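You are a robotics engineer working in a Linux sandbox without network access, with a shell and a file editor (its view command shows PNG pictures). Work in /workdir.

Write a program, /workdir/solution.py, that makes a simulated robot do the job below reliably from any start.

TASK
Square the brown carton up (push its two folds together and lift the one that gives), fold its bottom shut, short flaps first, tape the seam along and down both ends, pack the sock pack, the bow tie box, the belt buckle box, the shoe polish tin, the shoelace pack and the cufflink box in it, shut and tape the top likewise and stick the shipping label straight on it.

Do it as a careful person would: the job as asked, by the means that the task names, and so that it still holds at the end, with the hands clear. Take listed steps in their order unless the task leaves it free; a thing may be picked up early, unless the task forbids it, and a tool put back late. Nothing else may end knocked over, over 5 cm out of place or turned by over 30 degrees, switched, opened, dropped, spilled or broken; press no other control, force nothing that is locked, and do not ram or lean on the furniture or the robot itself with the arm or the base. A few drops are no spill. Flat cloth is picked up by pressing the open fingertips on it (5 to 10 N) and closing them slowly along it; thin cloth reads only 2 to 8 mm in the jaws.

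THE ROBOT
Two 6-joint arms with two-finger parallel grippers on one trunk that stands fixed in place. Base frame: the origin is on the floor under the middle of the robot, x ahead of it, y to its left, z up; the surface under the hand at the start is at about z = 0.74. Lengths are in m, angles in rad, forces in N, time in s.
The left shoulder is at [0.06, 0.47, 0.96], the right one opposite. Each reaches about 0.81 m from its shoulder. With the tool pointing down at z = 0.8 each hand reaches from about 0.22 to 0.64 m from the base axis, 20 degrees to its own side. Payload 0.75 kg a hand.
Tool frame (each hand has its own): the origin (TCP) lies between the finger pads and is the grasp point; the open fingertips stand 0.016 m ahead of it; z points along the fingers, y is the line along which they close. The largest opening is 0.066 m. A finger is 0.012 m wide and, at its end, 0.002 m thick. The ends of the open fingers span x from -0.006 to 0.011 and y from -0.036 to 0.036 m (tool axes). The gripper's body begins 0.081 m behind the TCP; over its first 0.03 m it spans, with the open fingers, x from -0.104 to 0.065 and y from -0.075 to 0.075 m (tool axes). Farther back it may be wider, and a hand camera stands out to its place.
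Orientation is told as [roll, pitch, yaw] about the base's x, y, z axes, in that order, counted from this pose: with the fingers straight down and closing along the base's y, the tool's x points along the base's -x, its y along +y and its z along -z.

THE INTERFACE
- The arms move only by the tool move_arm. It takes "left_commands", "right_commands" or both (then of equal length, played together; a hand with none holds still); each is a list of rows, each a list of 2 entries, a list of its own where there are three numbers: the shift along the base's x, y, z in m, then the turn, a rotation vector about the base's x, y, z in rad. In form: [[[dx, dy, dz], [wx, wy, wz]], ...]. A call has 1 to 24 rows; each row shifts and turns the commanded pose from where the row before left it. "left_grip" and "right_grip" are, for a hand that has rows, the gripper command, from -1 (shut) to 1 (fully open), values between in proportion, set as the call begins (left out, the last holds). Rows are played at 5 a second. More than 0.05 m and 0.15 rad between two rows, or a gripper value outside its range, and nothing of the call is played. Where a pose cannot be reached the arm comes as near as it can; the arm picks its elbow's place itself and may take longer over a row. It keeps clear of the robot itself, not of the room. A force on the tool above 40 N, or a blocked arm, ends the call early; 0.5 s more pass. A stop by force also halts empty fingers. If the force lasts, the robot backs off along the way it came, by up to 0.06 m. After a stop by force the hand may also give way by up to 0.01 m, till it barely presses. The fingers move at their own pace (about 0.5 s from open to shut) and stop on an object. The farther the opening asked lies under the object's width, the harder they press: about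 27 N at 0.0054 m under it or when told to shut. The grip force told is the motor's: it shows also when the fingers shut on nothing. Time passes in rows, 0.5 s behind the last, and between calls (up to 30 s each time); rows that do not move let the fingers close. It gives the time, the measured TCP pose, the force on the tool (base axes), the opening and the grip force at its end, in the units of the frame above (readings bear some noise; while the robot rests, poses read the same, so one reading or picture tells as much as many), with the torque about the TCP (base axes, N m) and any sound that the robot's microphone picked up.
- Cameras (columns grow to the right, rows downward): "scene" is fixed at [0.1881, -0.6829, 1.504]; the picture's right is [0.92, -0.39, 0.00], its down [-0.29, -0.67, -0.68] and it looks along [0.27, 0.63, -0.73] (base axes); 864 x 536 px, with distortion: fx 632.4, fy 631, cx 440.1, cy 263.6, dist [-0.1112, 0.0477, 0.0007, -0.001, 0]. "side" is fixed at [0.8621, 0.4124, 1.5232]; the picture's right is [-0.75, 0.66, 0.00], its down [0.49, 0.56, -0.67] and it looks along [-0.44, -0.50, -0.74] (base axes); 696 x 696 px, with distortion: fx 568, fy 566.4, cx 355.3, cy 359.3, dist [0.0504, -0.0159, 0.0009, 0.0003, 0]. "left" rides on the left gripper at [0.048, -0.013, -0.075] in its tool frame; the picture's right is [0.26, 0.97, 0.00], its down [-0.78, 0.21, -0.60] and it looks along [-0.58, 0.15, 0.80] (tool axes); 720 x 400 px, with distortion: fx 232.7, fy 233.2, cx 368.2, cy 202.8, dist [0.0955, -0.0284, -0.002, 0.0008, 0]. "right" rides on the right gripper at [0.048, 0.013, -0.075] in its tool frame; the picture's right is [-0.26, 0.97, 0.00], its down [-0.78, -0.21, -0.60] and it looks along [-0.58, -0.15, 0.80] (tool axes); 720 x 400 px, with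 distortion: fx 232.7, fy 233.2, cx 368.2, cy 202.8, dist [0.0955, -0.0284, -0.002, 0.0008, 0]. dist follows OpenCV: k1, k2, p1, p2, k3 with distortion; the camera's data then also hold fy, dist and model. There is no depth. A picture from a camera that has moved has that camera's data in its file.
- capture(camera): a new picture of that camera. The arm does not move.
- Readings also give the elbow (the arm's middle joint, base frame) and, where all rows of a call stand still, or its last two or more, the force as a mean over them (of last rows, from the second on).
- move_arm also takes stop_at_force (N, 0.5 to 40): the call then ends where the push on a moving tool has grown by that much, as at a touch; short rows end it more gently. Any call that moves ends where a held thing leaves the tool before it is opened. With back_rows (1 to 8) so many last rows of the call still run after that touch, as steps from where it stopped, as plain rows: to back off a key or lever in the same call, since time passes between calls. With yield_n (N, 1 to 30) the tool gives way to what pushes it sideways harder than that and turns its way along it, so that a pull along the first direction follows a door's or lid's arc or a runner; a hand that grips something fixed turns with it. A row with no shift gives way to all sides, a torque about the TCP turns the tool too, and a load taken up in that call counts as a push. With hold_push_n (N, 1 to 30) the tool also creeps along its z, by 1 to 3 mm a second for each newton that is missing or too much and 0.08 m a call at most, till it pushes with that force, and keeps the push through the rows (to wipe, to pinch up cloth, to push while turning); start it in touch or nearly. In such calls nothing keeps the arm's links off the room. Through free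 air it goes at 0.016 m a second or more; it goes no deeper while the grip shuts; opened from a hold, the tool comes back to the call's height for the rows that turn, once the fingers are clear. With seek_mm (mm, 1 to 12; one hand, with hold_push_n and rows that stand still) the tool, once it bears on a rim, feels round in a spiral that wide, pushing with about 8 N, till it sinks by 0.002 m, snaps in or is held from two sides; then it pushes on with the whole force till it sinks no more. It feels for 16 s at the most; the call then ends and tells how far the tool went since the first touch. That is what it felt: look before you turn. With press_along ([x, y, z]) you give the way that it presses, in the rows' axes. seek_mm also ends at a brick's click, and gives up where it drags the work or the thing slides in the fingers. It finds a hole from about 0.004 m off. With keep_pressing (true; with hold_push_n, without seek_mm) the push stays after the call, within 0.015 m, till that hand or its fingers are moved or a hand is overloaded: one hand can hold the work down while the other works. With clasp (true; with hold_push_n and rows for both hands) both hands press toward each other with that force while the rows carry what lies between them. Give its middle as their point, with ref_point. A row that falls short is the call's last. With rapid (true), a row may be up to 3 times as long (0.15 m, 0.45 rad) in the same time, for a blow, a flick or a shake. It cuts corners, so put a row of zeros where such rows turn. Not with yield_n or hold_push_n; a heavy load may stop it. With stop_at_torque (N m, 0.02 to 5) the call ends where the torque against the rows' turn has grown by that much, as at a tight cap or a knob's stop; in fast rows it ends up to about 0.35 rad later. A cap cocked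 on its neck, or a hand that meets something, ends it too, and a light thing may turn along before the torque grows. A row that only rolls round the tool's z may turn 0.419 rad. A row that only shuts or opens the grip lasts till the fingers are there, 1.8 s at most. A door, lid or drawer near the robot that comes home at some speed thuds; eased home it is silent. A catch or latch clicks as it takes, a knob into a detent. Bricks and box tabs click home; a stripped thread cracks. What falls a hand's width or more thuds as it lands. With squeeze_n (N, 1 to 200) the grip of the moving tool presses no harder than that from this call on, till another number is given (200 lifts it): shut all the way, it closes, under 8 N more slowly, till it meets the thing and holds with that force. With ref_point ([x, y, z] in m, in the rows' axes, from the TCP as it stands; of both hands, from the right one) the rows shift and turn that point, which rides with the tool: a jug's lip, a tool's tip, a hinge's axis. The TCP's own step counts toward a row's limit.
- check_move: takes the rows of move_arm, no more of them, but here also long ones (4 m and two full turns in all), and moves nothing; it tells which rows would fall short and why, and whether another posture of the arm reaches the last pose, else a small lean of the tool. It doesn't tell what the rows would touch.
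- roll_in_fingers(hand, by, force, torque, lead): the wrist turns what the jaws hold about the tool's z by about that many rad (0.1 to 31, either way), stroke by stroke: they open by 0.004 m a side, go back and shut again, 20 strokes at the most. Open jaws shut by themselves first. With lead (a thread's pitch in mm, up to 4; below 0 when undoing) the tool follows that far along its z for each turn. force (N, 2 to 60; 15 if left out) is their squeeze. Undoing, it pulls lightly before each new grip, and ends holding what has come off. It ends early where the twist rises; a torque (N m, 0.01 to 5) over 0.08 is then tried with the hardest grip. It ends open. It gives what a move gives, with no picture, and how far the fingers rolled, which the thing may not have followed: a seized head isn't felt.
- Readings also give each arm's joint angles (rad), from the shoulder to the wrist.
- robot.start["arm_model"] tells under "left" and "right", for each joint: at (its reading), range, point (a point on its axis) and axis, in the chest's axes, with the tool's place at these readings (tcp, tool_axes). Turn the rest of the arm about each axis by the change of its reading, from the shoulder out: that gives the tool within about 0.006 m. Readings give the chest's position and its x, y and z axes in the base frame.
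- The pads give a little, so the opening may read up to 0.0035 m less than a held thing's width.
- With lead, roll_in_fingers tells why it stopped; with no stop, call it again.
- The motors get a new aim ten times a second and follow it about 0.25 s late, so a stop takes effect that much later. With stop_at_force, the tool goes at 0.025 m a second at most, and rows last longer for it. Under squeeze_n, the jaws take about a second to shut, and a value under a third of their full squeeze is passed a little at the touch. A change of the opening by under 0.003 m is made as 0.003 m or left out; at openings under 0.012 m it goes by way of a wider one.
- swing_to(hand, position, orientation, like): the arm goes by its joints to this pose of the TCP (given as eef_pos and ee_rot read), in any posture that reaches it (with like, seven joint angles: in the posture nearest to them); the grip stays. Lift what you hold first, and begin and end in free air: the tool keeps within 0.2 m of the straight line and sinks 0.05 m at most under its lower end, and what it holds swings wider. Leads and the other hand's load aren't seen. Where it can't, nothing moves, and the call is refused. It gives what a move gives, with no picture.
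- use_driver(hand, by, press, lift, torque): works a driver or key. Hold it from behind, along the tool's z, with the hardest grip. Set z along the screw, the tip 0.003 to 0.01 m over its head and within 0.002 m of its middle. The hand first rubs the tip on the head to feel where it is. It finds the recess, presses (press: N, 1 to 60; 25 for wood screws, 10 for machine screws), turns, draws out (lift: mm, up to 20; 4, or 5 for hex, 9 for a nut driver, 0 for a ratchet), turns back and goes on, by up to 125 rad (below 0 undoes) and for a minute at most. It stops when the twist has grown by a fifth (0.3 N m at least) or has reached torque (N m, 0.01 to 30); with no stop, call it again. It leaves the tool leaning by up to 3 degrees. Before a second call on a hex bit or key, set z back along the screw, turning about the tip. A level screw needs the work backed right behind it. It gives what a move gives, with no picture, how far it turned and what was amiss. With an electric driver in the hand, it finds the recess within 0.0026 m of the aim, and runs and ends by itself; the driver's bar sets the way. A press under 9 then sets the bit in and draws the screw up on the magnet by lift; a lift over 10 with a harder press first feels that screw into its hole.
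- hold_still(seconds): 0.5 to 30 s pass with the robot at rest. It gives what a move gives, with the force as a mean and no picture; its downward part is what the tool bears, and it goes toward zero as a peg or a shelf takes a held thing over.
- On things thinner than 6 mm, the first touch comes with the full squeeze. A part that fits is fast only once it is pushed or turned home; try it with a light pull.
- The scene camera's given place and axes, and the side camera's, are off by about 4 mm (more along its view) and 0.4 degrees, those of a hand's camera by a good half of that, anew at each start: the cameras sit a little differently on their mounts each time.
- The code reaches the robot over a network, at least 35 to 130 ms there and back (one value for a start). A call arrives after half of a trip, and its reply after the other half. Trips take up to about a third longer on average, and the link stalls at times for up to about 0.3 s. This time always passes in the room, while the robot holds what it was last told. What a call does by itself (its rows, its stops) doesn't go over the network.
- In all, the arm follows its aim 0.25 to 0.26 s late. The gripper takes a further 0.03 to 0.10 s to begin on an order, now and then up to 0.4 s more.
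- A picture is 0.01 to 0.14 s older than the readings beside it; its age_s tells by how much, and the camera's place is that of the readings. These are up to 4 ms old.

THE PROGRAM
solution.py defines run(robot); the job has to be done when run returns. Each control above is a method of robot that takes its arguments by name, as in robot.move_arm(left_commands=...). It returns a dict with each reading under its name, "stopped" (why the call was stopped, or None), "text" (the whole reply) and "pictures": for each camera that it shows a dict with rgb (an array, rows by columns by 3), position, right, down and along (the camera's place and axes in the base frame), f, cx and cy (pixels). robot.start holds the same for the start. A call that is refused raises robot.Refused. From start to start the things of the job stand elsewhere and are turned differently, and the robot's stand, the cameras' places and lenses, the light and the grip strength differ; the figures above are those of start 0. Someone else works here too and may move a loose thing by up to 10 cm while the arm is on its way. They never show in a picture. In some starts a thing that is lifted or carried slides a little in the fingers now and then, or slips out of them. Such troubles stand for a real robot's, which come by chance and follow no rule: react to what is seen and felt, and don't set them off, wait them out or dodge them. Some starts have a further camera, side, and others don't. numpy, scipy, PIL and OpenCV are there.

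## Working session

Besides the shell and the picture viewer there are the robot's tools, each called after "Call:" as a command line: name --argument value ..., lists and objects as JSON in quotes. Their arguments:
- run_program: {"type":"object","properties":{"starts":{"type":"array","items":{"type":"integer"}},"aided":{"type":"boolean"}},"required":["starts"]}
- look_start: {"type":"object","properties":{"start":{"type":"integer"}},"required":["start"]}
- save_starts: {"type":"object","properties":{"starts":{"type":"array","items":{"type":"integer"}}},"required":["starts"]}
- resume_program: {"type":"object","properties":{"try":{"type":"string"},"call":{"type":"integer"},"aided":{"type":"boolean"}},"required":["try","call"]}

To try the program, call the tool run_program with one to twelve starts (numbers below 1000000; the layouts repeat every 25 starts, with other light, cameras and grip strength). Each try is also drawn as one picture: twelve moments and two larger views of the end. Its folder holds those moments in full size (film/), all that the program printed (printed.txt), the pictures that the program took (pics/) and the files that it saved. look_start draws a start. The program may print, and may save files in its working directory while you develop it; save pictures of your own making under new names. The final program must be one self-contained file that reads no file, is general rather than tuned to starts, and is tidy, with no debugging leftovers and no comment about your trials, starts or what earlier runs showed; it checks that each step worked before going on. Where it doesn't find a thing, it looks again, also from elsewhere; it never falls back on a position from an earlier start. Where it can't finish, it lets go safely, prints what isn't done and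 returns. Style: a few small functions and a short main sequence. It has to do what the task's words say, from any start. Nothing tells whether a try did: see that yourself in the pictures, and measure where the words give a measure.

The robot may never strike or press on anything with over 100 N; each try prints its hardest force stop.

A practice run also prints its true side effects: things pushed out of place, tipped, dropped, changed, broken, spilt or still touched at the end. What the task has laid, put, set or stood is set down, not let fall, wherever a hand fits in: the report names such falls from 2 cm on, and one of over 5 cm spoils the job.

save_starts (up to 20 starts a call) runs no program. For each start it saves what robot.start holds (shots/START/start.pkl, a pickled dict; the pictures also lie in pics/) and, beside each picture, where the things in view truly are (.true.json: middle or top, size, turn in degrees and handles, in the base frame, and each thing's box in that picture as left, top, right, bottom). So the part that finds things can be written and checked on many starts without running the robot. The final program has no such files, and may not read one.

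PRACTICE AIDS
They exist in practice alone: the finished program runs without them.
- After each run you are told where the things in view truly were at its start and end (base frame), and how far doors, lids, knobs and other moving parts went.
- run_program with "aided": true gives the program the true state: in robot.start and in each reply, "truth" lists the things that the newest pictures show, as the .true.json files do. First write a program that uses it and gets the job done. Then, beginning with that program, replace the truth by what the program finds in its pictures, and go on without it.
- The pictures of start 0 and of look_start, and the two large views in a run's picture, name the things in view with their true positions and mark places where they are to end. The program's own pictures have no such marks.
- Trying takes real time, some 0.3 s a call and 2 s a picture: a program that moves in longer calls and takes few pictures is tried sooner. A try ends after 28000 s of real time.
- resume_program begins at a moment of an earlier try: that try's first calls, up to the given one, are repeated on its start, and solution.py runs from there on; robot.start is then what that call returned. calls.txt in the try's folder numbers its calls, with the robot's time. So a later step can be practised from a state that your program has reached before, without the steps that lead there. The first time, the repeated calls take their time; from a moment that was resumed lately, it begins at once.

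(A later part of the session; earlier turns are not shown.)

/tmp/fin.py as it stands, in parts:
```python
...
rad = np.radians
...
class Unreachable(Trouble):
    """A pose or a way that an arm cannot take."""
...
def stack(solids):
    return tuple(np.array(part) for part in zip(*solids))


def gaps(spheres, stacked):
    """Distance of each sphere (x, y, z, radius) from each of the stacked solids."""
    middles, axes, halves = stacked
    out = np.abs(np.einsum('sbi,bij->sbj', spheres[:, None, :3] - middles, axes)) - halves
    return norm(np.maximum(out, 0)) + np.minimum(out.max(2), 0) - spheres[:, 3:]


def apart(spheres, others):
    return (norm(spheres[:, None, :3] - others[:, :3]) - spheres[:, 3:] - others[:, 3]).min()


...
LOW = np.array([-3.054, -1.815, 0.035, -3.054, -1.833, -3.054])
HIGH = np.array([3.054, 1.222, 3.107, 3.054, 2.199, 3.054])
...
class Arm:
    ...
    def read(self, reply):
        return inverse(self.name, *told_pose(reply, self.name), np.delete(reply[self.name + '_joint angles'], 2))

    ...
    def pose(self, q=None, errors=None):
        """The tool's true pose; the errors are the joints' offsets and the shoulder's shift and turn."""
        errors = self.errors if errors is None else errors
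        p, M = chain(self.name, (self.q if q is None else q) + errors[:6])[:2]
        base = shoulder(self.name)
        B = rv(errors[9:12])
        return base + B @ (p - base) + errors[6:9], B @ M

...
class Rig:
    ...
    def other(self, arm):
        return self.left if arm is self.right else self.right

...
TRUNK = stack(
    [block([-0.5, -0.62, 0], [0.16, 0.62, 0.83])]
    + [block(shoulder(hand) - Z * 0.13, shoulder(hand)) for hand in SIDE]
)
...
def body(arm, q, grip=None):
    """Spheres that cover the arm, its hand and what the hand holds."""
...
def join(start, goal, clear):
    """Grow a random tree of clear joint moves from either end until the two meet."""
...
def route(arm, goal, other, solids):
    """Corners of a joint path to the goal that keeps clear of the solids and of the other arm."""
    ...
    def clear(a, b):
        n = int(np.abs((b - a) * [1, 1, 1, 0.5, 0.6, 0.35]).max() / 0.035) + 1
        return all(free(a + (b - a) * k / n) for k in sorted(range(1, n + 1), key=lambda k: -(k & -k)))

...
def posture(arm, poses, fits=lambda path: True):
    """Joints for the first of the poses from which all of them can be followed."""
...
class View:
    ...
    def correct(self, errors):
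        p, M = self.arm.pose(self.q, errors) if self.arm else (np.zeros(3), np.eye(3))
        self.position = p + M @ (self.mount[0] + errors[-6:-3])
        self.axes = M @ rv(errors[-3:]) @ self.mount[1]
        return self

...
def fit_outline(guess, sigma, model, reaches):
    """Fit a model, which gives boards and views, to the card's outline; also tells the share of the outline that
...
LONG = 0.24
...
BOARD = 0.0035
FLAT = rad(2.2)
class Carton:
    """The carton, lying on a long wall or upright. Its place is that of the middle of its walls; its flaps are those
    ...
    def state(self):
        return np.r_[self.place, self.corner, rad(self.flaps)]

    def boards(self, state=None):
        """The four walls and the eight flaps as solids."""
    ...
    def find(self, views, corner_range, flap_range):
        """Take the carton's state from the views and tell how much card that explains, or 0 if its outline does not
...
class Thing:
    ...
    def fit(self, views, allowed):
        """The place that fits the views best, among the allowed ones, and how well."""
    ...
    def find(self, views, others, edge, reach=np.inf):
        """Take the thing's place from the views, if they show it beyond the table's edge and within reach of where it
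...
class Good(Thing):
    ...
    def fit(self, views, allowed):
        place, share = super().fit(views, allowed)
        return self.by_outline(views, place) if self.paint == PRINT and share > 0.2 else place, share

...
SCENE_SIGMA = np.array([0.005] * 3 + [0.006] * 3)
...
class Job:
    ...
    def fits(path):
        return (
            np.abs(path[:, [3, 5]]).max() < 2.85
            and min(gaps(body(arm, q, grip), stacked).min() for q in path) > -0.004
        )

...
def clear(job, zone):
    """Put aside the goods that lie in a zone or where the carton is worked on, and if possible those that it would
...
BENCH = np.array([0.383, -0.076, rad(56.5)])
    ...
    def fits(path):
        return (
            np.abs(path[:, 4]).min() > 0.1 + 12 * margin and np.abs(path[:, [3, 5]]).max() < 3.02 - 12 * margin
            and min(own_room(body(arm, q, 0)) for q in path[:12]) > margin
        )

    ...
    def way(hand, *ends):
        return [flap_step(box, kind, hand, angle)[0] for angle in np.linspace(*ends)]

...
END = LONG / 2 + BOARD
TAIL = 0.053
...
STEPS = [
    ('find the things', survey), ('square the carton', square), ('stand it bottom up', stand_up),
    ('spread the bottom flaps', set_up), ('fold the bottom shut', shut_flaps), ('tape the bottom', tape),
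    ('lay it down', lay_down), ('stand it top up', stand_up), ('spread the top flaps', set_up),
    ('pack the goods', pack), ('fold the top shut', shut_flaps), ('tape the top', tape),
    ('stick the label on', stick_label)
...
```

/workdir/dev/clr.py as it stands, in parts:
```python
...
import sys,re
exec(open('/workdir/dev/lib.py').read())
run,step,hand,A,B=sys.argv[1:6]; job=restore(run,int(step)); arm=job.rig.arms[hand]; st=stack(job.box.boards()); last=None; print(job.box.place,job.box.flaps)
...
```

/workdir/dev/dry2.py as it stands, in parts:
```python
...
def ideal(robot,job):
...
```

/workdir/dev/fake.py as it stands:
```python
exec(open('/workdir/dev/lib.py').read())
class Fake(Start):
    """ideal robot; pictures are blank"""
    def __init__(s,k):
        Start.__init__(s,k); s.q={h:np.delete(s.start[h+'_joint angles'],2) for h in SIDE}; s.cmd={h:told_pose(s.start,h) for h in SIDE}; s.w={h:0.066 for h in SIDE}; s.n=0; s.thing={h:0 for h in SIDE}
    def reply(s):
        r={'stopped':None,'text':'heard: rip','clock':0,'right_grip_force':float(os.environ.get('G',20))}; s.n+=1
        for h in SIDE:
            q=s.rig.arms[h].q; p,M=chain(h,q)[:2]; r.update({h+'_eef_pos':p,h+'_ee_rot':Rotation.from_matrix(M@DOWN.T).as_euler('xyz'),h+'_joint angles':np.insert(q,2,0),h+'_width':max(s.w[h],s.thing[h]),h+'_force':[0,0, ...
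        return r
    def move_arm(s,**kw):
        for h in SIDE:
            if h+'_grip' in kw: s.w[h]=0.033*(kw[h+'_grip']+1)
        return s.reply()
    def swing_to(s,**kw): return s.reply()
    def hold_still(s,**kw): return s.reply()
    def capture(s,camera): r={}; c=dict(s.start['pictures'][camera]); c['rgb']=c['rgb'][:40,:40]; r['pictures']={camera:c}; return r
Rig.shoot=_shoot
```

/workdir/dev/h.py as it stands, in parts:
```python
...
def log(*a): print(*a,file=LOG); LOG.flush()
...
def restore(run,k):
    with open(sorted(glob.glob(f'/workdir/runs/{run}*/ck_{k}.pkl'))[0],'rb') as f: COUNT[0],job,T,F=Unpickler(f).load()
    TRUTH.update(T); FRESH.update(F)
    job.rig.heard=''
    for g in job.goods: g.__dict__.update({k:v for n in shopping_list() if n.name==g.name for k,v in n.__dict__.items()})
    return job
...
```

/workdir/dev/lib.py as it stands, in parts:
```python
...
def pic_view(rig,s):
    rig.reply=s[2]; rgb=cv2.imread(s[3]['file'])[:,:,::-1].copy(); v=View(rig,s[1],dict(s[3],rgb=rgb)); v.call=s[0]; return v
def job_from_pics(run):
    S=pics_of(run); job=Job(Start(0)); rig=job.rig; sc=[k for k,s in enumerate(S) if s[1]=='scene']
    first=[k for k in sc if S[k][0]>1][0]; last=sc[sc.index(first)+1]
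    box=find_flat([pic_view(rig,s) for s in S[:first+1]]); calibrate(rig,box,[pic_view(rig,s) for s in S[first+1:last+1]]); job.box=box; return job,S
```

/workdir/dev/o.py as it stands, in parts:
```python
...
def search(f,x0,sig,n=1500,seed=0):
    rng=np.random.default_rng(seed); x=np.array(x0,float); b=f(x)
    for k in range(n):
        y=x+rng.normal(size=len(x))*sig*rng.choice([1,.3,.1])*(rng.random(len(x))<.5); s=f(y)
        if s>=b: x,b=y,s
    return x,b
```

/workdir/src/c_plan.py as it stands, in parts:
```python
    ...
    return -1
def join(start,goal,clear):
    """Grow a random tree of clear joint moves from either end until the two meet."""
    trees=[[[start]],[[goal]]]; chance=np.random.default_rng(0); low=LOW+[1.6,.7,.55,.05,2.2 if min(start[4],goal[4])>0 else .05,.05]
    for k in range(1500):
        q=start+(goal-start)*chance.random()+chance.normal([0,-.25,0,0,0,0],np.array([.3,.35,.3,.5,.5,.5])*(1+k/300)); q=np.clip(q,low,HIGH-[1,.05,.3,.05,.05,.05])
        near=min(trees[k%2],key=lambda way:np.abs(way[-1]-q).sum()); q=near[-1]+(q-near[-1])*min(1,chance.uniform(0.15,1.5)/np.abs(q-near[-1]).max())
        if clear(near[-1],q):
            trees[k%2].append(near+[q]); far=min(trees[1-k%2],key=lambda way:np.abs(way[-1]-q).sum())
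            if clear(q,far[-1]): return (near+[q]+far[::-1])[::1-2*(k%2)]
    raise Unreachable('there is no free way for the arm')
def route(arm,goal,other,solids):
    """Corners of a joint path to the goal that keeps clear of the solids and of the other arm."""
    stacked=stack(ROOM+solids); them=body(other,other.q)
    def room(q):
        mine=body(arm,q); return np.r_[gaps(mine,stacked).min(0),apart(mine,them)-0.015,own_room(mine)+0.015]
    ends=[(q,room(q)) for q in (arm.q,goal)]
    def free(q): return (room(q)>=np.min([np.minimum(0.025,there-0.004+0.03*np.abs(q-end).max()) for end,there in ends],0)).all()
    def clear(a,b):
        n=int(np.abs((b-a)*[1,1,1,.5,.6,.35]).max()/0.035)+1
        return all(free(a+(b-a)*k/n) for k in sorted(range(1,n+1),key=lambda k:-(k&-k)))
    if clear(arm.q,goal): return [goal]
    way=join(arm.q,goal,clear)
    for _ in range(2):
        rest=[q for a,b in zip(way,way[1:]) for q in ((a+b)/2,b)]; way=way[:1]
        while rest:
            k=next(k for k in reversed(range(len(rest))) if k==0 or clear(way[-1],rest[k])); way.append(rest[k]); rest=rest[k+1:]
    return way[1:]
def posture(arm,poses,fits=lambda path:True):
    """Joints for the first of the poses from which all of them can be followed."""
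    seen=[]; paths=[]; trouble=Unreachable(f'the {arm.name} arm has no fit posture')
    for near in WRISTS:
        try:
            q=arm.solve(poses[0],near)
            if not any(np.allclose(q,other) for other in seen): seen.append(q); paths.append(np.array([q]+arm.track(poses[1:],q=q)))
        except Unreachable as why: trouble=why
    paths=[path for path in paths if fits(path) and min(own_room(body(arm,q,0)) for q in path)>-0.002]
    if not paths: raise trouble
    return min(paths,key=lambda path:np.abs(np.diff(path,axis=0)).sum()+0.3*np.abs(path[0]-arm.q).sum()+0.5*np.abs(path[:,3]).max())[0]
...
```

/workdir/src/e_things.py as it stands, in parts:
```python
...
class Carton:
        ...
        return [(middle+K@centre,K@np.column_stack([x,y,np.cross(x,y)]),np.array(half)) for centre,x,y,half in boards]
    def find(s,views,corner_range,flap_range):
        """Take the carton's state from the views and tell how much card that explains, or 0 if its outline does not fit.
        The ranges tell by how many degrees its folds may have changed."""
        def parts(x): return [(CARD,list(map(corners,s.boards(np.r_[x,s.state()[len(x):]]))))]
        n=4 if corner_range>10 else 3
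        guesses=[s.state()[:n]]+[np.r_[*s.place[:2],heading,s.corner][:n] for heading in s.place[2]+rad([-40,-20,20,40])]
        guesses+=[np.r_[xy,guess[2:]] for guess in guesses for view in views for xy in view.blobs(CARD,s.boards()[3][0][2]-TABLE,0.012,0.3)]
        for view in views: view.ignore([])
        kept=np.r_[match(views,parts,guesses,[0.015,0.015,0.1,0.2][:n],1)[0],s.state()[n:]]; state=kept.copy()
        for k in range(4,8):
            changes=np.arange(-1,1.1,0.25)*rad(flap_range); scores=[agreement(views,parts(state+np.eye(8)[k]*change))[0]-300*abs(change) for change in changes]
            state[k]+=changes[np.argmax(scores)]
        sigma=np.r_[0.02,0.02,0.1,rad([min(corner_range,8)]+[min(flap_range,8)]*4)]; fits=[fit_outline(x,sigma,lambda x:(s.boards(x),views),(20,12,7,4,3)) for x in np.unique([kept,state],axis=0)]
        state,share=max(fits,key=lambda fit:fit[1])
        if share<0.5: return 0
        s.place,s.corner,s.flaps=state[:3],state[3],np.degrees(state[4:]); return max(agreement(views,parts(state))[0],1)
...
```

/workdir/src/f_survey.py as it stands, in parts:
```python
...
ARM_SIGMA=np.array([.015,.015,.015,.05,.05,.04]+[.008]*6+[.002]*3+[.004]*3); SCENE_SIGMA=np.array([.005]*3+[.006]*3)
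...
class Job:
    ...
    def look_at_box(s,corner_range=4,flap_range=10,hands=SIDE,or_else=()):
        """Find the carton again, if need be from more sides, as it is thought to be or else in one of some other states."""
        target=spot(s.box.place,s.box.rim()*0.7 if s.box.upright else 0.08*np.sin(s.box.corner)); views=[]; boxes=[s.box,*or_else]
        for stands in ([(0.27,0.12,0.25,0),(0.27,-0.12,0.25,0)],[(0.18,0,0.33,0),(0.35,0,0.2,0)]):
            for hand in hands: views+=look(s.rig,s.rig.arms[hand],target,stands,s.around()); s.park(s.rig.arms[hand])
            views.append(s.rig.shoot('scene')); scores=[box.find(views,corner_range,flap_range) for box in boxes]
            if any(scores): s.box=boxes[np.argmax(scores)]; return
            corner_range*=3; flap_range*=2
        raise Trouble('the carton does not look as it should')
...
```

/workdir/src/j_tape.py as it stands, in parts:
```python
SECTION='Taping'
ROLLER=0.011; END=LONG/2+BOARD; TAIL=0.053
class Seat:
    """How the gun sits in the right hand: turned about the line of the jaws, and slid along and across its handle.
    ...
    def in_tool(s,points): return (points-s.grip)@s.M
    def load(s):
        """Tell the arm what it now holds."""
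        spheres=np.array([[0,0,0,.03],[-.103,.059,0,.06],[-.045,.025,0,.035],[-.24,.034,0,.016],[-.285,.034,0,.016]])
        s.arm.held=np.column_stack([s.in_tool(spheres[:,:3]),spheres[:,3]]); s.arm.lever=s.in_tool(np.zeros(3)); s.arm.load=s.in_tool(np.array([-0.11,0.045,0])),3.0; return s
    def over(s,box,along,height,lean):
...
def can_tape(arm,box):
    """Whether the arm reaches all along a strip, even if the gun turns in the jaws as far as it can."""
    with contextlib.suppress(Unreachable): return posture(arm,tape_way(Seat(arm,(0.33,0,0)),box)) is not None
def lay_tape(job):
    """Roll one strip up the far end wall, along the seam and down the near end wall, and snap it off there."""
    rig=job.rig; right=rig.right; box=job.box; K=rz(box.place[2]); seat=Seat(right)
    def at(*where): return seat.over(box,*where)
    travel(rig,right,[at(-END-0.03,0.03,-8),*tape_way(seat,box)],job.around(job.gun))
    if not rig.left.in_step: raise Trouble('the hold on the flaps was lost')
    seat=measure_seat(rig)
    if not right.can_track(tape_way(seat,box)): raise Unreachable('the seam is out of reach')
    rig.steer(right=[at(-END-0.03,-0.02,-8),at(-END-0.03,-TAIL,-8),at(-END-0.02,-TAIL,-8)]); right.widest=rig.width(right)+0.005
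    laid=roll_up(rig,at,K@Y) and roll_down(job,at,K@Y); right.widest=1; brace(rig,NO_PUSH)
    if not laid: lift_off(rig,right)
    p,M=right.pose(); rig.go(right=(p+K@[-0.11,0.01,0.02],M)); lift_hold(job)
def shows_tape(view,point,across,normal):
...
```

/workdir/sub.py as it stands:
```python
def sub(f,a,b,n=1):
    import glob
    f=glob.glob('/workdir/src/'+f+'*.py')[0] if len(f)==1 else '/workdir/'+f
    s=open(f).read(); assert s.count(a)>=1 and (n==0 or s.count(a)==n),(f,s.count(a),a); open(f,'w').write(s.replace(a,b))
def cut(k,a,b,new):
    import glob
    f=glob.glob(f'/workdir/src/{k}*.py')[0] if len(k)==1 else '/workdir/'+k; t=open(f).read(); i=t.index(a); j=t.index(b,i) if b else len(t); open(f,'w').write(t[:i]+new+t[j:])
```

```bash
cd /workdir && python3 - <<'P'
import glob,re,numpy as np
for f in sorted(glob.glob('runs/08[5-6]*/log.txt')):
    d=f[:-8]; L=open(f).read(); ok=[];bad=[];E=[]
    for m in re.finditer(r'## (\d+) box (\d+) ([UL]) (\S+) .*?(?:ERR \[(.*?)\] (\S+))? \|',L):
        (ok if int(m[2]) else bad).append(float(m[4]))
        if int(m[2]) and m[5] and m[3]=='U': E.append([float(x) for x in m[5].split()[:2]]+[float(m[6])])
    cal=re.search(r'cal \w+ (\S+) \S+ n=(\d+)',L); E=np.array(E or [[0,0,0]])
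    if ok: print(d[5:],int(d.split('start')[1])%25,cal and cal[1],'min %.2f med %.2f'%(min(ok),np.median(ok)),'rej',*bad,'err',np.median(E,0),np.abs(E).max(0))
P
sed -n '1,/^def on_bench/p' src/h_square.py
```

```text
085_start83 8 0.97 min 0.59 med 0.83 rej 0.29 0.34 0.37 0.13 0.07 0.09 err [ 1.  -6.  -0.7] [4.  7.  1.3]
085_start85 10 0.82 min 0.54 med 0.78 rej 0.25 0.24 0.22 0.3 0.23 0.11 0.11 0.19 err [-2.    4.   -0.35] [8.  8.  1.9]
085_start89 14 0.95 min 0.59 med 0.86 rej 0.3 0.42 0.19 0.31 0.11 0.09 0.26 0.08 err [ 1.  -2.   0.1] [3.  3.  1.4]
085_start90 15 0.92 min 0.60 med 0.81 rej 0.3 0.31 0.3 0.3 0.17 0.17 0.19 0.18 0.18 0.17 0.16 0.17 err [-2.   -5.   -0.55] [6.  6.  4.2]
085_start91 16 0.97 min 0.50 med 0.79 rej 0.31 0.17 0.42 0.2 0.14 0.08 0.09 0.15 err [ 3.  -4.  -0.3] [4. 5. 1.]
085_start92 17 0.94 min 0.65 med 0.79 rej 0.26 0.27 0.32 err [ 6.  -5.  -0.3] [8.  6.  0.8]
085_start93 18 0.92 min 0.63 med 0.78 rej 0.24 0.24 0.15 err [ 2.   -5.    0.15] [5.  5.  1.3]
085_start95 20 0.95 min 0.72 med 0.86 rej 0.09 0.31 0.32 err [1.  1.  0.3] [2.  2.  0.9]
085_start96 21 0.97 min 0.57 med 0.85 rej 0.26 0.26 0.33 0.38 0.14 0.14 0.11 0.13 err [ 0.  -2.  -0.2] [3.  4.  0.9]
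085_start97 22 0.97 min 0.57 med 0.80 rej 0.38 0.21 0.43 0.28 0.29 0.15 0.17 0.14 0.15 err [ 2.5 -3.   0.4] [5.  6.  1.8]
085_start98 23 0.97 min 0.53 med 0.86 rej 0.21 0.21 0.36 0.36 0.12 err [ 4.  -3.   0.4] [6.  4.  1.2]
085_start99 24 0.97 min 0.57 med 0.79 rej 0.37 0.34 0.39 0.19 0.18 0.2 0.16 0.17 err [-0.5 -8.  -0.1] [ 4.  11.   1.9]
086_start101 1 0.95 min 0.55 med 0.78 rej 0.23 0.39 0.17 0.14 0.11 0.13 0.09 err [-1.5 -3.   0.2] [5.  7.  0.9]
086_start52 2 0.81 min 0.52 med 0.77 rej 0.26 0.23 0.18 0.37 0.06 0.05 0.07 0.12 0.11 0.13 err [-2.  -7.  -0.3] [8.  9.  1.1]
086_start53 3 0.93 min 0.54 med 0.76 rej 0.26 0.25 0.44 0.16 0.13 0.15 0.17 err [ 5.  -6.   0.6] [8.  9.  2.1]
086_start56 6 0.79 min 0.53 med 0.80 rej 0.29 0.28 0.33 0.34 0.08 0.12 0.06 err [-2.  -5.  -0.6] [5.  6.  1.6]
086_start57 7 0.95 min 0.51 med 0.84 rej 0.23 0.23 0.36 0.45 0.17 0.16 0.19 0.18 0.17 0.17 err [1.   0.5  0.15] [3.  4.  0.8]
086_start59 9 0.97 min 0.51 med 0.65 rej 0.29 0.19 0.4 0.4 0.46 0.13 0.09 0.09 0.1 0.1 err [ 1. -2.  0.] [4. 4. 2.]
086_start62 12 0.92 min 0.49 med 0.81 rej 0.19 0.13 0.18 0.4 0.05 0.11 0.07 0.1 err [ 2.   -8.   -0.45] [3.  9.  1.3]
086_start63 13 0.98 min 0.55 med 0.83 rej 0.37 0.3 0.4 0.04 0.14 0.27 err [0. 1. 0.] [3.  4.  0.7]
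086_start92 17 0.95 min 0.58 med 0.77 rej 0.26 0.27 0.33 0.36 0.47 0.25 err [ 5.  -4.5 -0.2] [8.  7.  0.9]
086_start93 18 0.92 min 0.66 med 0.81 rej 0.31 0.26 0.15 0.4 0.42 0.19 0.17 0.22 err [ 3. -6.  0.] [7.  7.  1.9]
086_start95 20 0.95 min 0.52 med 0.83 rej 0.3 0.32 0.33 0.1 0.1 0.09 0.09 err [ 0.    2.   -0.05] [4.  4.  0.9]
086_start98 23 0.97 min 0.51 med 0.85 rej 0.32 0.3 0.2 0.36 0.4 0.11 0.11 0.12 0.12 err [ 5.   -4.    0.05] [6.  5.  1.6]
SECTION='Squaring the carton and turning it'
NOTE='Where both hands can work on the upright carton, where it is stood up, and where it is laid down.'
BENCH=np.array([0.383,-0.076,rad(56.5)]); STOOD=np.array([0.385,-0.15,rad(5)]); LYING=np.array([0.43,-0.08,rad(10)])
def wedge_pose(place,y=0.208,z=-0.001):
    """The shut left hand's pose with its tips at the flat carton's left fold."""
    K=rz(place[2]); M=K@rx(rad(-27))@DOWN; return spot(place)+K@[0,y,z]-M@[0.002,0,0.016],M
def right_fold(angle): return np.array([0,-0.035-SHORT*np.cos(rad(angle)),SHORT*np.sin(rad(angle))])
def crook_pose(place,angle,back=0,lift=0):
    """The open right hand's pose with its outer fingertip at the right fold, when the walls have opened by some degrees."""
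    K=rz(place[2]); M=K@rx(rad(np.interp(angle,[100,135],[8,18])))@DOWN
    return spot(place,lift+0.001-0.004*min(angle/60,1))+K@(right_fold(angle)-Y*back)-M@[0.002,-0.033,0.016],M
def opened(box,corner=np.pi/2):
    """The lying carton as it is when its walls have turned to another angle."""
    return Carton(box.place+rz(box.place[2])@Y*SHORT/2*(np.cos(box.corner)-np.cos(corner)),corner=corner)
def stand_way(box,spin,turn):
    """The right hand's way on to the upper flap of the lying carton, and with it to where it is stood up, turning it that far on the way."""
    half=SHORT/2+BOARD; hinge=np.array([-TALL/2,-np.cos(box.corner)*SHORT/2,half-BOARD/2]); way=[]
    for part in np.linspace(0,1,19):
        tilt=part*turn; place=box.place+(STOOD-box.place)*min(1,2*part); K=rz(place[2])@ry(tilt); F=K@ry(rad(20)*np.sin(tilt)**2*min(1,9*(1-part)))
        middle=spot(place,half*np.cos(tilt)+(box.rim()-TALL/2)*np.sin(tilt)+0.008*turn*min(10*part,10*(1-part),1)); way.append((middle+K@hinge+F@[-0.05,-0.01,0],F@ry(rad(10)*max(1-2*tilt,0))@tool(rz(spin)@X,-Z)))
    return [back_off(way[0],0.065)]+way+[back_off(way[-1],0.065)]*(not turn)
def plan_stand(arm,box,margin,turn=np.pi/2):
    """Such a way that leaves the wrist and the forearm some margin, its first joints and the carton at its end, or None."""
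    def fits(path): return np.abs(path[:,4]).min()>0.1+12*margin and np.abs(path[:,[3,5]]).max()<3.02-12*margin and min(own_room(body(arm,q,0)) for q in path[:12])>margin
    for spin in rad([20,12,4,-4,28,-12,-20]):
        way=stand_way(box,spin,turn)
        with contextlib.suppress(Unreachable): return way,posture(arm,way,fits),Carton(STOOD,turn>0,box.sealed,box.corner)
def can_square(job,place,margin):
    """Whether both hands can work at the folds of the flat carton at a place, and its walls have room to be overbent."""
    fixed=job.around(job.box,*job.goods); left,right=job.rig.left,job.rig.right
    poses=[(left,wedge_pose(place,0.217,0.006),0.556),(right,crook_pose(place,0,0.012,0.008),0.565),(right,crook_pose(place,135),0.565)]
    if place[0]<0.35+margin or any(norm(p-M[:,2]*WRIST-shoulder(arm.name))>far-margin for arm,(p,M),far in poses): return False
    if footing(area(place,[-0.14,-0.195],[0.14,0.275]),fixed)<margin or any(room_for(arm,pose,stack(fixed),SIDE[arm.name])<margin/2-0.002 for arm,pose,_ in poses): return False
    return any(plan_stand(right,opened(Carton(place,corner=FLAT)),0.005+0.5*margin,turn) for turn in (np.pi/2,0))
def squaring_place(job,place):
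    """The flat carton's place if it can be squared there, or else the nearest one where it can."""
    if can_square(job,place,0): return place
    shifts=np.mgrid[-0.2:0.11:0.01,-0.1:0.25:0.01,-0.6:0.61:0.05].reshape(3,-1).T
    for shift in shifts[np.argsort(norm(shifts*[1,1,0.15]))]:
        if can_square(job,place+shift,0.012): return place+shift
    raise Trouble('there is no room to square the carton')
def make_room(job):
    """Put the goods out of the way and draw the flat carton to where it can be squared."""
    box=job.box; here=opened(box,0).place; goal=squaring_place(job,here); zone=[area(place,[-0.145,-0.205],[0.145,0.215]) for place in np.linspace(here,goal,4)]
    zone+=[area(goal,[-0.145,0],[0.145,0.25]),area(goal,[-0.04,0],[0.04,0.285])]
    clear(job,zone+[area(STOOD,[-0.11,-0.14],[0.11,0.14])])
    for _ in range(8):
        here=opened(box,0).place; pulls=[[spot(place,0.011)+rz(place[2])@Y*0.135*end for place in (here,goal)] for end in (1,-1)]
        start,end=max(pulls,key=lambda pull:norm(pull[1]-pull[0])+5*(pull[1]-pull[0])@(pull[0]-spot(here,0.011))*(norm(pull[1]-pull[0])>0.012))
        if norm(end-start)<0.02 and can_square(job,here,0): return
        if not slide(job.rig,job.rig.right,start,end,job.around(box)): break
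        box.place[:2]+=(end-start)[:2]/2; job.look_at_box(0.1+20*(box.corner>rad(5)),0.1,['right'])
    raise Trouble('the flat carton could not be drawn into reach')
def bring_to_folds(job,place,angle,poke_height):
    rig=job.rig; left,right=rig.left,rig.right; near={'left':wedge_pose(place,0.217,0.006),'right':crook_pose(place,angle,0.012,poke_height+0.001)}
    travel(rig,left,[raised(left,near['left'],0.08),near['left']],job.around(),-1)
    travel(rig,right,[raised(right,near['right'],0.06),near['right']]+[crook_pose(place,each) for each in np.linspace(angle,135,10)],job.around(),1)
    if job.box_moved(): return False
    rig.go(**near); rig.settle(left,right,within=0.001); rig.go(0.005,left=wedge_pose(place),right=crook_pose(place,angle,0,poke_height-0.001)); left.way[:]=0
    return True
def lift_fold(rig,place,steps,lift=0):
    """Follow the right fold through some angles, pushing it at the left one; returns how far apart the fingertips have come."""
    left,right=rig.left,rig.right
    for force,angle in steps:
        right.push=force*rz(place[2])@unit(0.205*Y-right_fold(angle)); left.push=-0.9*right.push*[1,1,0]-4*Z
        if not rig.go(0.01,left=[wedge_pose(place)]*3,right=crook_pose(place,angle,0,lift)): return np.inf
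    (p,M),(p_right,M_right)=rig.at(left),rig.at(right); return norm(p+M@TIP-p_right-M_right@[0.002,-0.033,0.016])
def gives(rig,place,poke_height):
    """Push the two folds together ever harder and lift the right one; tells whether the walls part, or else lowers it again."""
    flat=lift_fold(rig,place,[(8,1)],poke_height-0.005)
    if 0.404<flat<np.inf and lift_fold(rig,place,[(10,5),(14,9),(17,13),(20,17),(17,22)],poke_height-0.004)<flat-0.004: return True
    lift_fold(rig,place,[(8,12),(4,3)],poke_height-0.005); return False
def push_open(job,poke_height):
    """Open the walls, follow the right fold up and over, and bend the walls so far that they spring back square."""
    rig=job.rig; left,right=rig.left,rig.right; place=opened(job.box,0).place; K=rz(place[2]); start=np.degrees(job.box.corner)*(job.box.corner>rad(15))
    def arc(*angles): return [crook_pose(place,angle) for angle in angles]
    if not bring_to_folds(job,place,start,poke_height): return
    if (start or gives(rig,place,poke_height)) and lift_fold(rig,place,[step for step in ((10,35),(6,50),(4,65),(3,74)) if step[1]>start])<np.inf:
        right.push=K@[0,6,-11]; rig.go(0.01,right=arc(*[max(start,77)]*3)); left.relax()
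        rig.go(left=[up(wedge_pose(place),0.002),wedge_pose(place,0.255,0.1),raised(left,wedge_pose(place,0.33,0.17),0)]); job.park(left)
        for push,angles in (([0,3,-12],(84,90)),([0,2,-5],(100,110,115)),([0,2,-5],(125,135))): right.push=K@push; rig.go(0.01,right=arc(*angles))
        rig.wait(20); rig.go(0.01,right=arc(130,120,110,100,90)); job.box=opened(job.box)
    left.relax(); right.relax(); p,M=right.pose(); rig.go(0.01,right=[(p,M),(p+K@[0,-0.04,0.05],M)]); lift_off(rig,left)
def square(job):
    for poke_height in (0.01,0.012,0.009,0.014,0.011,0.008,0.013):
        if job.box.corner<rad(30): make_room(job)
        push_open(job,poke_height); job.look_at_box(90,1,or_else=[opened(job.box,corner) for corner in (FLAT,0.8)])
        if job.box.corner>rad(80): return
    raise Trouble('the carton would not open')
def swing_up(job):
    """Pinch the upper flap of the lying carton and swing it upright, or failing that draw it to where that can be done."""
    rig=job.rig; right=rig.right; lying=job.box
    plan=plan_stand(right,lying,0.012) or plan_stand(right,lying,0.004) or plan_stand(right,lying,0.008,0) or plan_stand(right,lying,0,0)
    if not plan: raise Unreachable('the lying carton is out of reach')
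    way,q,then=plan; travel(rig,right,q,job.around(),0); job.check_box(); rig.go(right=way[1]); rig.settle(right)
    if rig.grip(right,-1)>0.0008: rig.go(right=way[2:20]); rig.settle(right,within=0.003); job.box=then
    rig.grip(right,0); rig.steer(right=[raised(right,back_off(right.pose(),far),0) for far in (0.04,0.07)]); job.look_at_box(8,20,or_else=[lying]*(job.box is then))
def stand_up(job):
    for _ in range(5):
        if not job.box.upright: swing_up(job)
    if not job.box.upright: raise Trouble('the carton could not be stood up')
def clasp_step(hand,slants,state,gap=0,force=0):
    """Pose, push and normal of a shut hand whose tip presses on an end wall; its slant is lean, dip and roll in degrees.
    The state is the point midway between the two tips, the carton's heading and how far the hands have rolled with it."""
    K=rz(state[3]); normal=-SIDE[hand]*K@Y; lean,dip,roll=rad(slants[hand]); z=-normal*np.cos(lean)+np.sin(lean)*K@ry(dip+state[4])@X
    return poke(state[:3]+normal*(LONG/2+BOARD+gap),normal,tool(z,np.cross(normal,z))@rz(roll)),-normal*force,normal
def clasp(job,way,least,**slants):
    """Take the carton through some states between fingertips on its end walls, if at least so many hands can follow."""
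    rig=job.rig; steps=[(way[0],0,3)]+[(state,0,6) for state in way]; starts={}
    for hand,arm in rig.arms.items():
        with contextlib.suppress(Unreachable): starts[hand]=posture(arm,[clasp_step(hand,slants,*step)[0] for step in [(way[0],0.035),*steps]])
    if len(starts)<least: raise Unreachable("the carton's end walls are out of reach")
    for hand,q in starts.items(): travel(rig,rig.arms[hand],q,job.around(),-1)
    job.check_box(); rig.steer(**{hand:[clasp_step(hand,slants,way[0],gap)[0] for gap in (0.02,0.008,0.004)] for hand in starts})
    rig.servo(**{hand:[clasp_step(hand,slants,*step)[:2+(hand=='right')] for step in steps] for hand in starts})
    rig.left.relax(); rig.right.relax(); rig.go(0.01,**{hand:clasp_step(hand,slants,way[-1],0.035)[0] for hand in starts})
def on_bench(box,within=0.024): return norm((box.place-BENCH)*[1,1,0.15])<within
```

```bash
cd /workdir && cat > /tmp/a.py <<'P'
exec(open('/workdir/dev/lib.py').read())
job,S=job_from_pics('087_start209'); rig=job.rig; flat=job.box; print(*[np.round(e*1000).astype(int) for e in (rig.left.errors,rig.right.errors,rig.scene_errors)],sep='\n')
sc=[k for k,s in enumerate(S) if s[1]=='scene']; first=[k for k in sc if S[k][0]>1][0]; last=sc[sc.index(first)+1]
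F=[pic_view(rig,s) for s in S[first+1:last+1]]; print([v.name[0] for v in F]); V=[pic_view(rig,s) for s in S if 933<=s[0]<=957]
box=Carton(BENCH,True,True); box.flaps[::2]=-18
share_of={'left':slice(0,18),'right':slice(18,36),'scene':slice(36,42)}
def model(x): return box.boards(x[42:]),[view.correct(x[share_of[view.name]]) for view in V]
e0=np.r_[rig.left.errors,rig.right.errors,rig.scene_errors]
for k in (0.001,0.1,0.3):
    t=time.time(); x,share=fit_outline(np.r_[e0,box.state()],np.r_[np.r_[ARM_SIGMA,ARM_SIGMA,SCENE_SIGMA]*k,0.02,0.02,0.1,rad([6]+[8]*4)],model,(20,12,7,4,3))
    print(k,share,x[42:44],deg(x[44:]),time.time()-t); print(*[np.round((x[p]-e0[p])*1000).astype(int) for p in share_of.values()],sep='\n')
    _,s2=fit_outline(flat.place,np.r_[0.02,0.02,0.05],lambda y:(flat.boards(np.r_[y,FLAT,np.zeros(4)]),[v.correct(x[share_of[v.name]]) for v in F]),(8,4,3)); print('flat share',s2)
P
python3 /tmp/a.py
```

```text
[ 10   1  -7 -37 -10  32  -1  -2  -3   4   0  -3   1   0  -1  -2  -1   0]
[ -7  -1  -5 -24 -15  17  -5   0   4   9  12  -2  -2   0   0   0  -4   0]
[ 2  1  0 -2 -2  1]
['r', 'r', 'r', 'r', 'r', 'r', 'r', 'l', 'l', 'l', 'l', 'l', 'l', 'l', 's']
0.001 0.4356530028598665 [ 0.38  -0.079] [ 57.128  89.68  -14.994   2.859 -18.186  -2.069] 9.89845895767212
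[0 0 0 0 0 0 0 0 0 0 0 0 0 0 0 0 0 0]
[0 0 0 0 0 0 0 0 0 0 0 0 0 0 0 0 0 0]
[0 0 0 0 0 0]
flat share 0.9738058551617874
0.1 0.7976989453499521 [ 0.378 -0.079] [ 55.118  91.524 -13.928   3.77  -19.364  -0.547] 9.173694372177124
[-1 -1  0  4  5  1  0  1  1  0  0  0  0  0  0  0  0  0]
[ 1  2  2 -2  2 -1 -2 -1 -1 -1  1  0  0  0  0  0  0  0]
[ 1  0  1  1 -1 -1]
flat share 0.6799387442572741
0.3 0.7935299714557564 [ 0.379 -0.077] [ 55.19   91.327 -14.459   2.957 -19.41   -0.752] 8.107457160949707
[-3 -2  4  4  3 -2  0  2  2  0 -1  1  0  0  0  0  0  0]
[ 3  2  2 -1  0  2 -1  0 -1  0  1  1  0  0  0  0  0  0]
[ 1 -1  2  3  0 -2]
flat share 0.6787538304392237
```

```bash
cd /workdir && python3 - <<'P'
exec(open('/workdir/sub.py').read())
sub('j','p+K@[-0.11,0.01,0.02]','p+K@[-0.085,0.01,0.085]')
sub('j','''        """Tell the arm what it now holds."""
        spheres=np.array([[0,0,0,.03],[-.103,.059,0,.06],[-.045,.025,0,.035],[-.24,.034,0,.016],[-.285,.034,0,.016]])
        s.arm.held=np.column_stack([s.in_tool(spheres[:,:3]),spheres[:,3]]); s.arm.lever''','''        """Tell the arm what it now holds, and how much room that takes as it turns in the jaws."""
        spheres=np.array([[0,0,0,.03],[-.103,.059,0,.06],[-.045,.025,0,.035],[-.24,.034,0,.016],[-.285,.034,0,.016]])
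        s.arm.held=np.vstack([np.column_stack([Seat(s.arm,(turn,0,0)).in_tool(spheres[:,:3]),spheres[:,3]]) for turn in (0,PIVOT/2,PIVOT)]); s.arm.lever''')
sub('j',"ROLLER=0.011; END=LONG/2+BOARD; TAIL=0.053","ROLLER=0.011; END=LONG/2+BOARD; TAIL=0.053; PIVOT=0.33")
sub('j',"Seat(arm,(0.33,0,0))","Seat(arm,(PIVOT,0,0))")
sub('e','''    def find(s,views,corner_range,flap_range):
        """Take the carton's state from the views and tell how much card that explains, or 0 if its outline does not fit.
        The ranges''','''    def find(s,views,corner_range,flap_range,least=0.5):
        """Take the carton's state from the views and tell how much card that explains, or 0 if too small a share of its outline fits.
        The ranges''')
sub('e','if share<0.5: return 0','if share<least: return 0')
sub('f','for stands in ([(0.27,0.12,0.25,0),(0.27,-0.12,0.25,0)],[(0.18,0,0.33,0),(0.35,0,0.2,0)]):','for stands,least in (([(0.27,0.12,0.25,0),(0.27,-0.12,0.25,0)],0.5),([(0.18,0,0.33,0),(0.35,0,0.2,0)],0.33)):')
sub('f','box.find(views,corner_range,flap_range) for','box.find(views,corner_range,flap_range,least) for')
cut('c','def join(','def route(','''def join(start,goal,clear,chance):
    """Grow a random tree of clear joint moves from either end until the two meet."""
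    trees=[[[start]],[[goal]]]; low=LOW+[1.6,.7,.55,.05,2.2 if min(start[4],goal[4])>0 else .05,.05]
    for k in range(1500):
        q=start+(goal-start)*chance.random()+chance.normal([0,-.25,0,0,0,0],np.array([.3,.35,.3,.5,.5,.5])*(1+k/300)); q=np.clip(q,low,HIGH-[1,.05,.3,.05,.05,.05])
        near=min(trees[k%2],key=lambda way:np.abs(way[-1]-q).sum()); q=near[-1]+(q-near[-1])*min(1,chance.uniform(0.15,1.5)/np.abs(q-near[-1]).max())
        if clear(near[-1],q):
            trees[k%2].append(near+[q]); far=min(trees[1-k%2],key=lambda way:np.abs(way[-1]-q).sum())
            if clear(q,far[-1]): return (near+[q]+far[::-1])[::1-2*(k%2)]
def shorten(way,clear):
    """Cut the corners of a way, wherever that leaves it clear."""
    for _ in range(2):
        rest=[q for a,b in zip(way,way[1:]) for q in ((a+b)/2,b)]; way=way[:1]
        while rest:
            k=next(k for k in reversed(range(len(rest))) if k==0 or clear(way[-1],rest[k])); way.append(rest[k]); rest=rest[k+1:]
    return way
''')
cut('c','    way=join(arm.q,goal,clear)','def posture(','''    chance=np.random.default_rng(0); ways=[shorten(way,clear) for way in (join(arm.q,goal,clear,chance) for _ in range(4 if len(arm.held) else 1)) if way]
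    if not ways: raise Unreachable('there is no free way for the arm')
    return min(ways,key=lambda way:max(arm.pose(q)[0][2] for a,b in zip(way,way[1:]) for q in np.linspace(a,b,5)))[1:]
''')
sub('c','"""Corners of a joint path to the goal that keeps clear of the solids and of the other arm."""','"""Corners of a joint path to the goal that keeps clear of the solids and of the other arm; a load goes the lowest of several."""')
P
cat dev/dry3.py
```

```text
"""ideal robot from real surveys: dry3.py RUN..."""
import sys; ARGS=sys.argv[1:]; sys.argv=sys.argv[:1]; __name__='x'; exec(open('/workdir/dev/dry2.py').read())
fp1=free_place
def free_place(job,arm,good,zone,lean):
    t=fp1(job,arm,good,zone,lean); INFO.append('none' if not t else f"{good.name[:5]}@{t.place[0]:.2f},{t.place[1]:.2f}{'^'*(t.level>0)}:{1000*grasp_room(arm,t,0,LEAN,stack(job.around(good))):.0f}"); return t
po=pass_over
def pass_over(*a): out=po(*a); INFO.append(f'pass:{out}'); return out
for run in ARGS:
    k=int(run.split('start')[1])%25; job=restore(run,1); robot=Fake(k); job.rig.robot=robot; robot.rig=job.rig; ideal(robot,job); NOTES.clear(); INFO=[]; out='ok'; t=time.time()
    before=[s for g in job.goods for s in g.solids()]+job.box.boards()[:3]
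    for n,(name,step) in list(enumerate(STEPS))[1:int(os.environ.get('LAST',99))+1]:
        try: step(job)
        except Trouble as e: out=f'{n} {e} @'+'>'.join(f.name for f in traceback.extract_tb(e.__traceback__)[1:6]); break
    im=plan_view(job,before,0.0012); cv2.imwrite(f'/tmp/off/plan{k}.png',im[:,100:900])
    print(k,run,out,'drag',NOTES.count('drag'),'slides',sum(n.startswith('slide') for n in NOTES),*INFO,f'{time.time()-t:.0f}s',flush=True)
```

```bash
cd /workdir && cat > dev/dry4.py <<'P'
"""gun routes with the ideal robot: dry4.py RUN..."""
import sys; ARGS=sys.argv[1:]; sys.argv=sys.argv[:1]; __name__='x'; exec(open('/workdir/dev/dry2.py').read())
r0=route
def route(arm,goal,other,solids):
    t=time.process_time(); way=r0(arm,goal,other,solids); t=time.process_time()-t
    if len(arm.held)>=5:
        W=[arm.q]+way; Q=[q for a,b in zip(W,W[1:]) for q in np.linspace(a,b,25)]; B=[body(arm,q) for q in Q]; held=[b[-9-len(arm.held):-9] for b in B]
        deck=[gaps(h,TRUNK)[:,0].min() for h in held]; box=min(gaps(h,stack(JOB.box.boards())).min() for h in held); them=body(other,other.q)
        INFO.append(f"| n{len(way)} z{max(arm.pose(q)[0][2] for q in Q):.2f} deck{deck[0]*1000:.0f}/{min(deck)*1000:.0f} box{box*1000:.0f} arm{min(apart(h,them) for h in held)*1000:.0f} {t:.0f}s")
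    elif t>3: INFO.append(f'slow{t:.0f}')
    return way
for run in ARGS:
    k=int(run.split('start')[1])%25; job=JOB=restore(run,1); robot=Fake(k); job.rig.robot=robot; robot.rig=job.rig; ideal(robot,job); NOTES.clear(); INFO=[]; out='ok'; t=time.time()
    for n,(name,step) in list(enumerate(STEPS))[1:int(os.environ.get('LAST',99))+1]:
        try: step(job)
        except Trouble as e: out=f'{n} {e} @'+'>'.join(f.name for f in traceback.extract_tb(e.__traceback__)[1:6]); break
    print(k,out,*INFO,f'{time.time()-t:.0f}s',flush=True)
P
nproc; for r in 086_start59 086_start92 086_start101 086_start62 086_start56 085_start90 085_start99 086_start53; do python3 dev/dry4.py $r & done; wait
```

```text
2
1 ok | n2 z1.15 deck223/162 box19 arm202 3s | n4 z1.19 deck109/35 box28 arm217 5s | n3 z1.08 deck223/223 box20 arm153 3s | n4 z1.11 deck27/26 box26 arm247 3s 170s
15 ok | n2 z1.15 deck242/192 box16 arm201 4s | n4 z1.08 deck107/24 box26 arm214 6s | n2 z1.11 deck242/216 box16 arm183 3s | n3 z1.15 deck25/24 box34 arm247 4s 225s
6 ok | n3 z1.15 deck148/148 box11 arm95 2s | n3 z1.16 deck106/67 box25 arm213 3s | n3 z1.07 deck148/148 box11 arm156 2s | n3 z1.05 deck25/22 box40 arm247 3s 228s
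24 ok | n2 z1.22 deck120/120 box5 arm52 1s | n4 z1.11 deck104/26 box35 arm209 3s | n3 z1.08 deck120/120 box4 arm76 2s | n3 z1.05 deck22/22 box42 arm242 3s 242s
3 ok | n3 z1.16 deck154/154 box11 arm198 2s | n5 z1.21 deck104/88 box33 arm218 3s | n2 z1.14 deck154/154 box12 arm190 2s | n4 z1.06 deck23/23 box38 arm249 3s 244s
17 ok | n2 z1.15 deck152/152 box11 arm196 3s | n3 z1.20 deck106/101 box25 arm213 4s | n3 z1.10 deck152/152 box11 arm156 2s | n4 z1.08 deck25/25 box38 arm218 3s 248s
12 ok | n2 z1.15 deck219/219 box15 arm201 3s | n4 z1.16 deck106/86 box25 arm214 4s | n2 z1.09 deck219/219 box16 arm207 2s | n4 z1.12 deck25/22 box27 arm246 3s 286s
9 ok | n2 z1.15 deck289/267 box17 arm207 3s | n5 z1.24 deck104/32 box30 arm225 4s | n2 z1.12 deck289/289 box18 arm206 2s | n3 z1.20 deck22/22 box29 arm244 4s 300s
```

```bash
cd /workdir && ./mk
```

```text
(no output)
```

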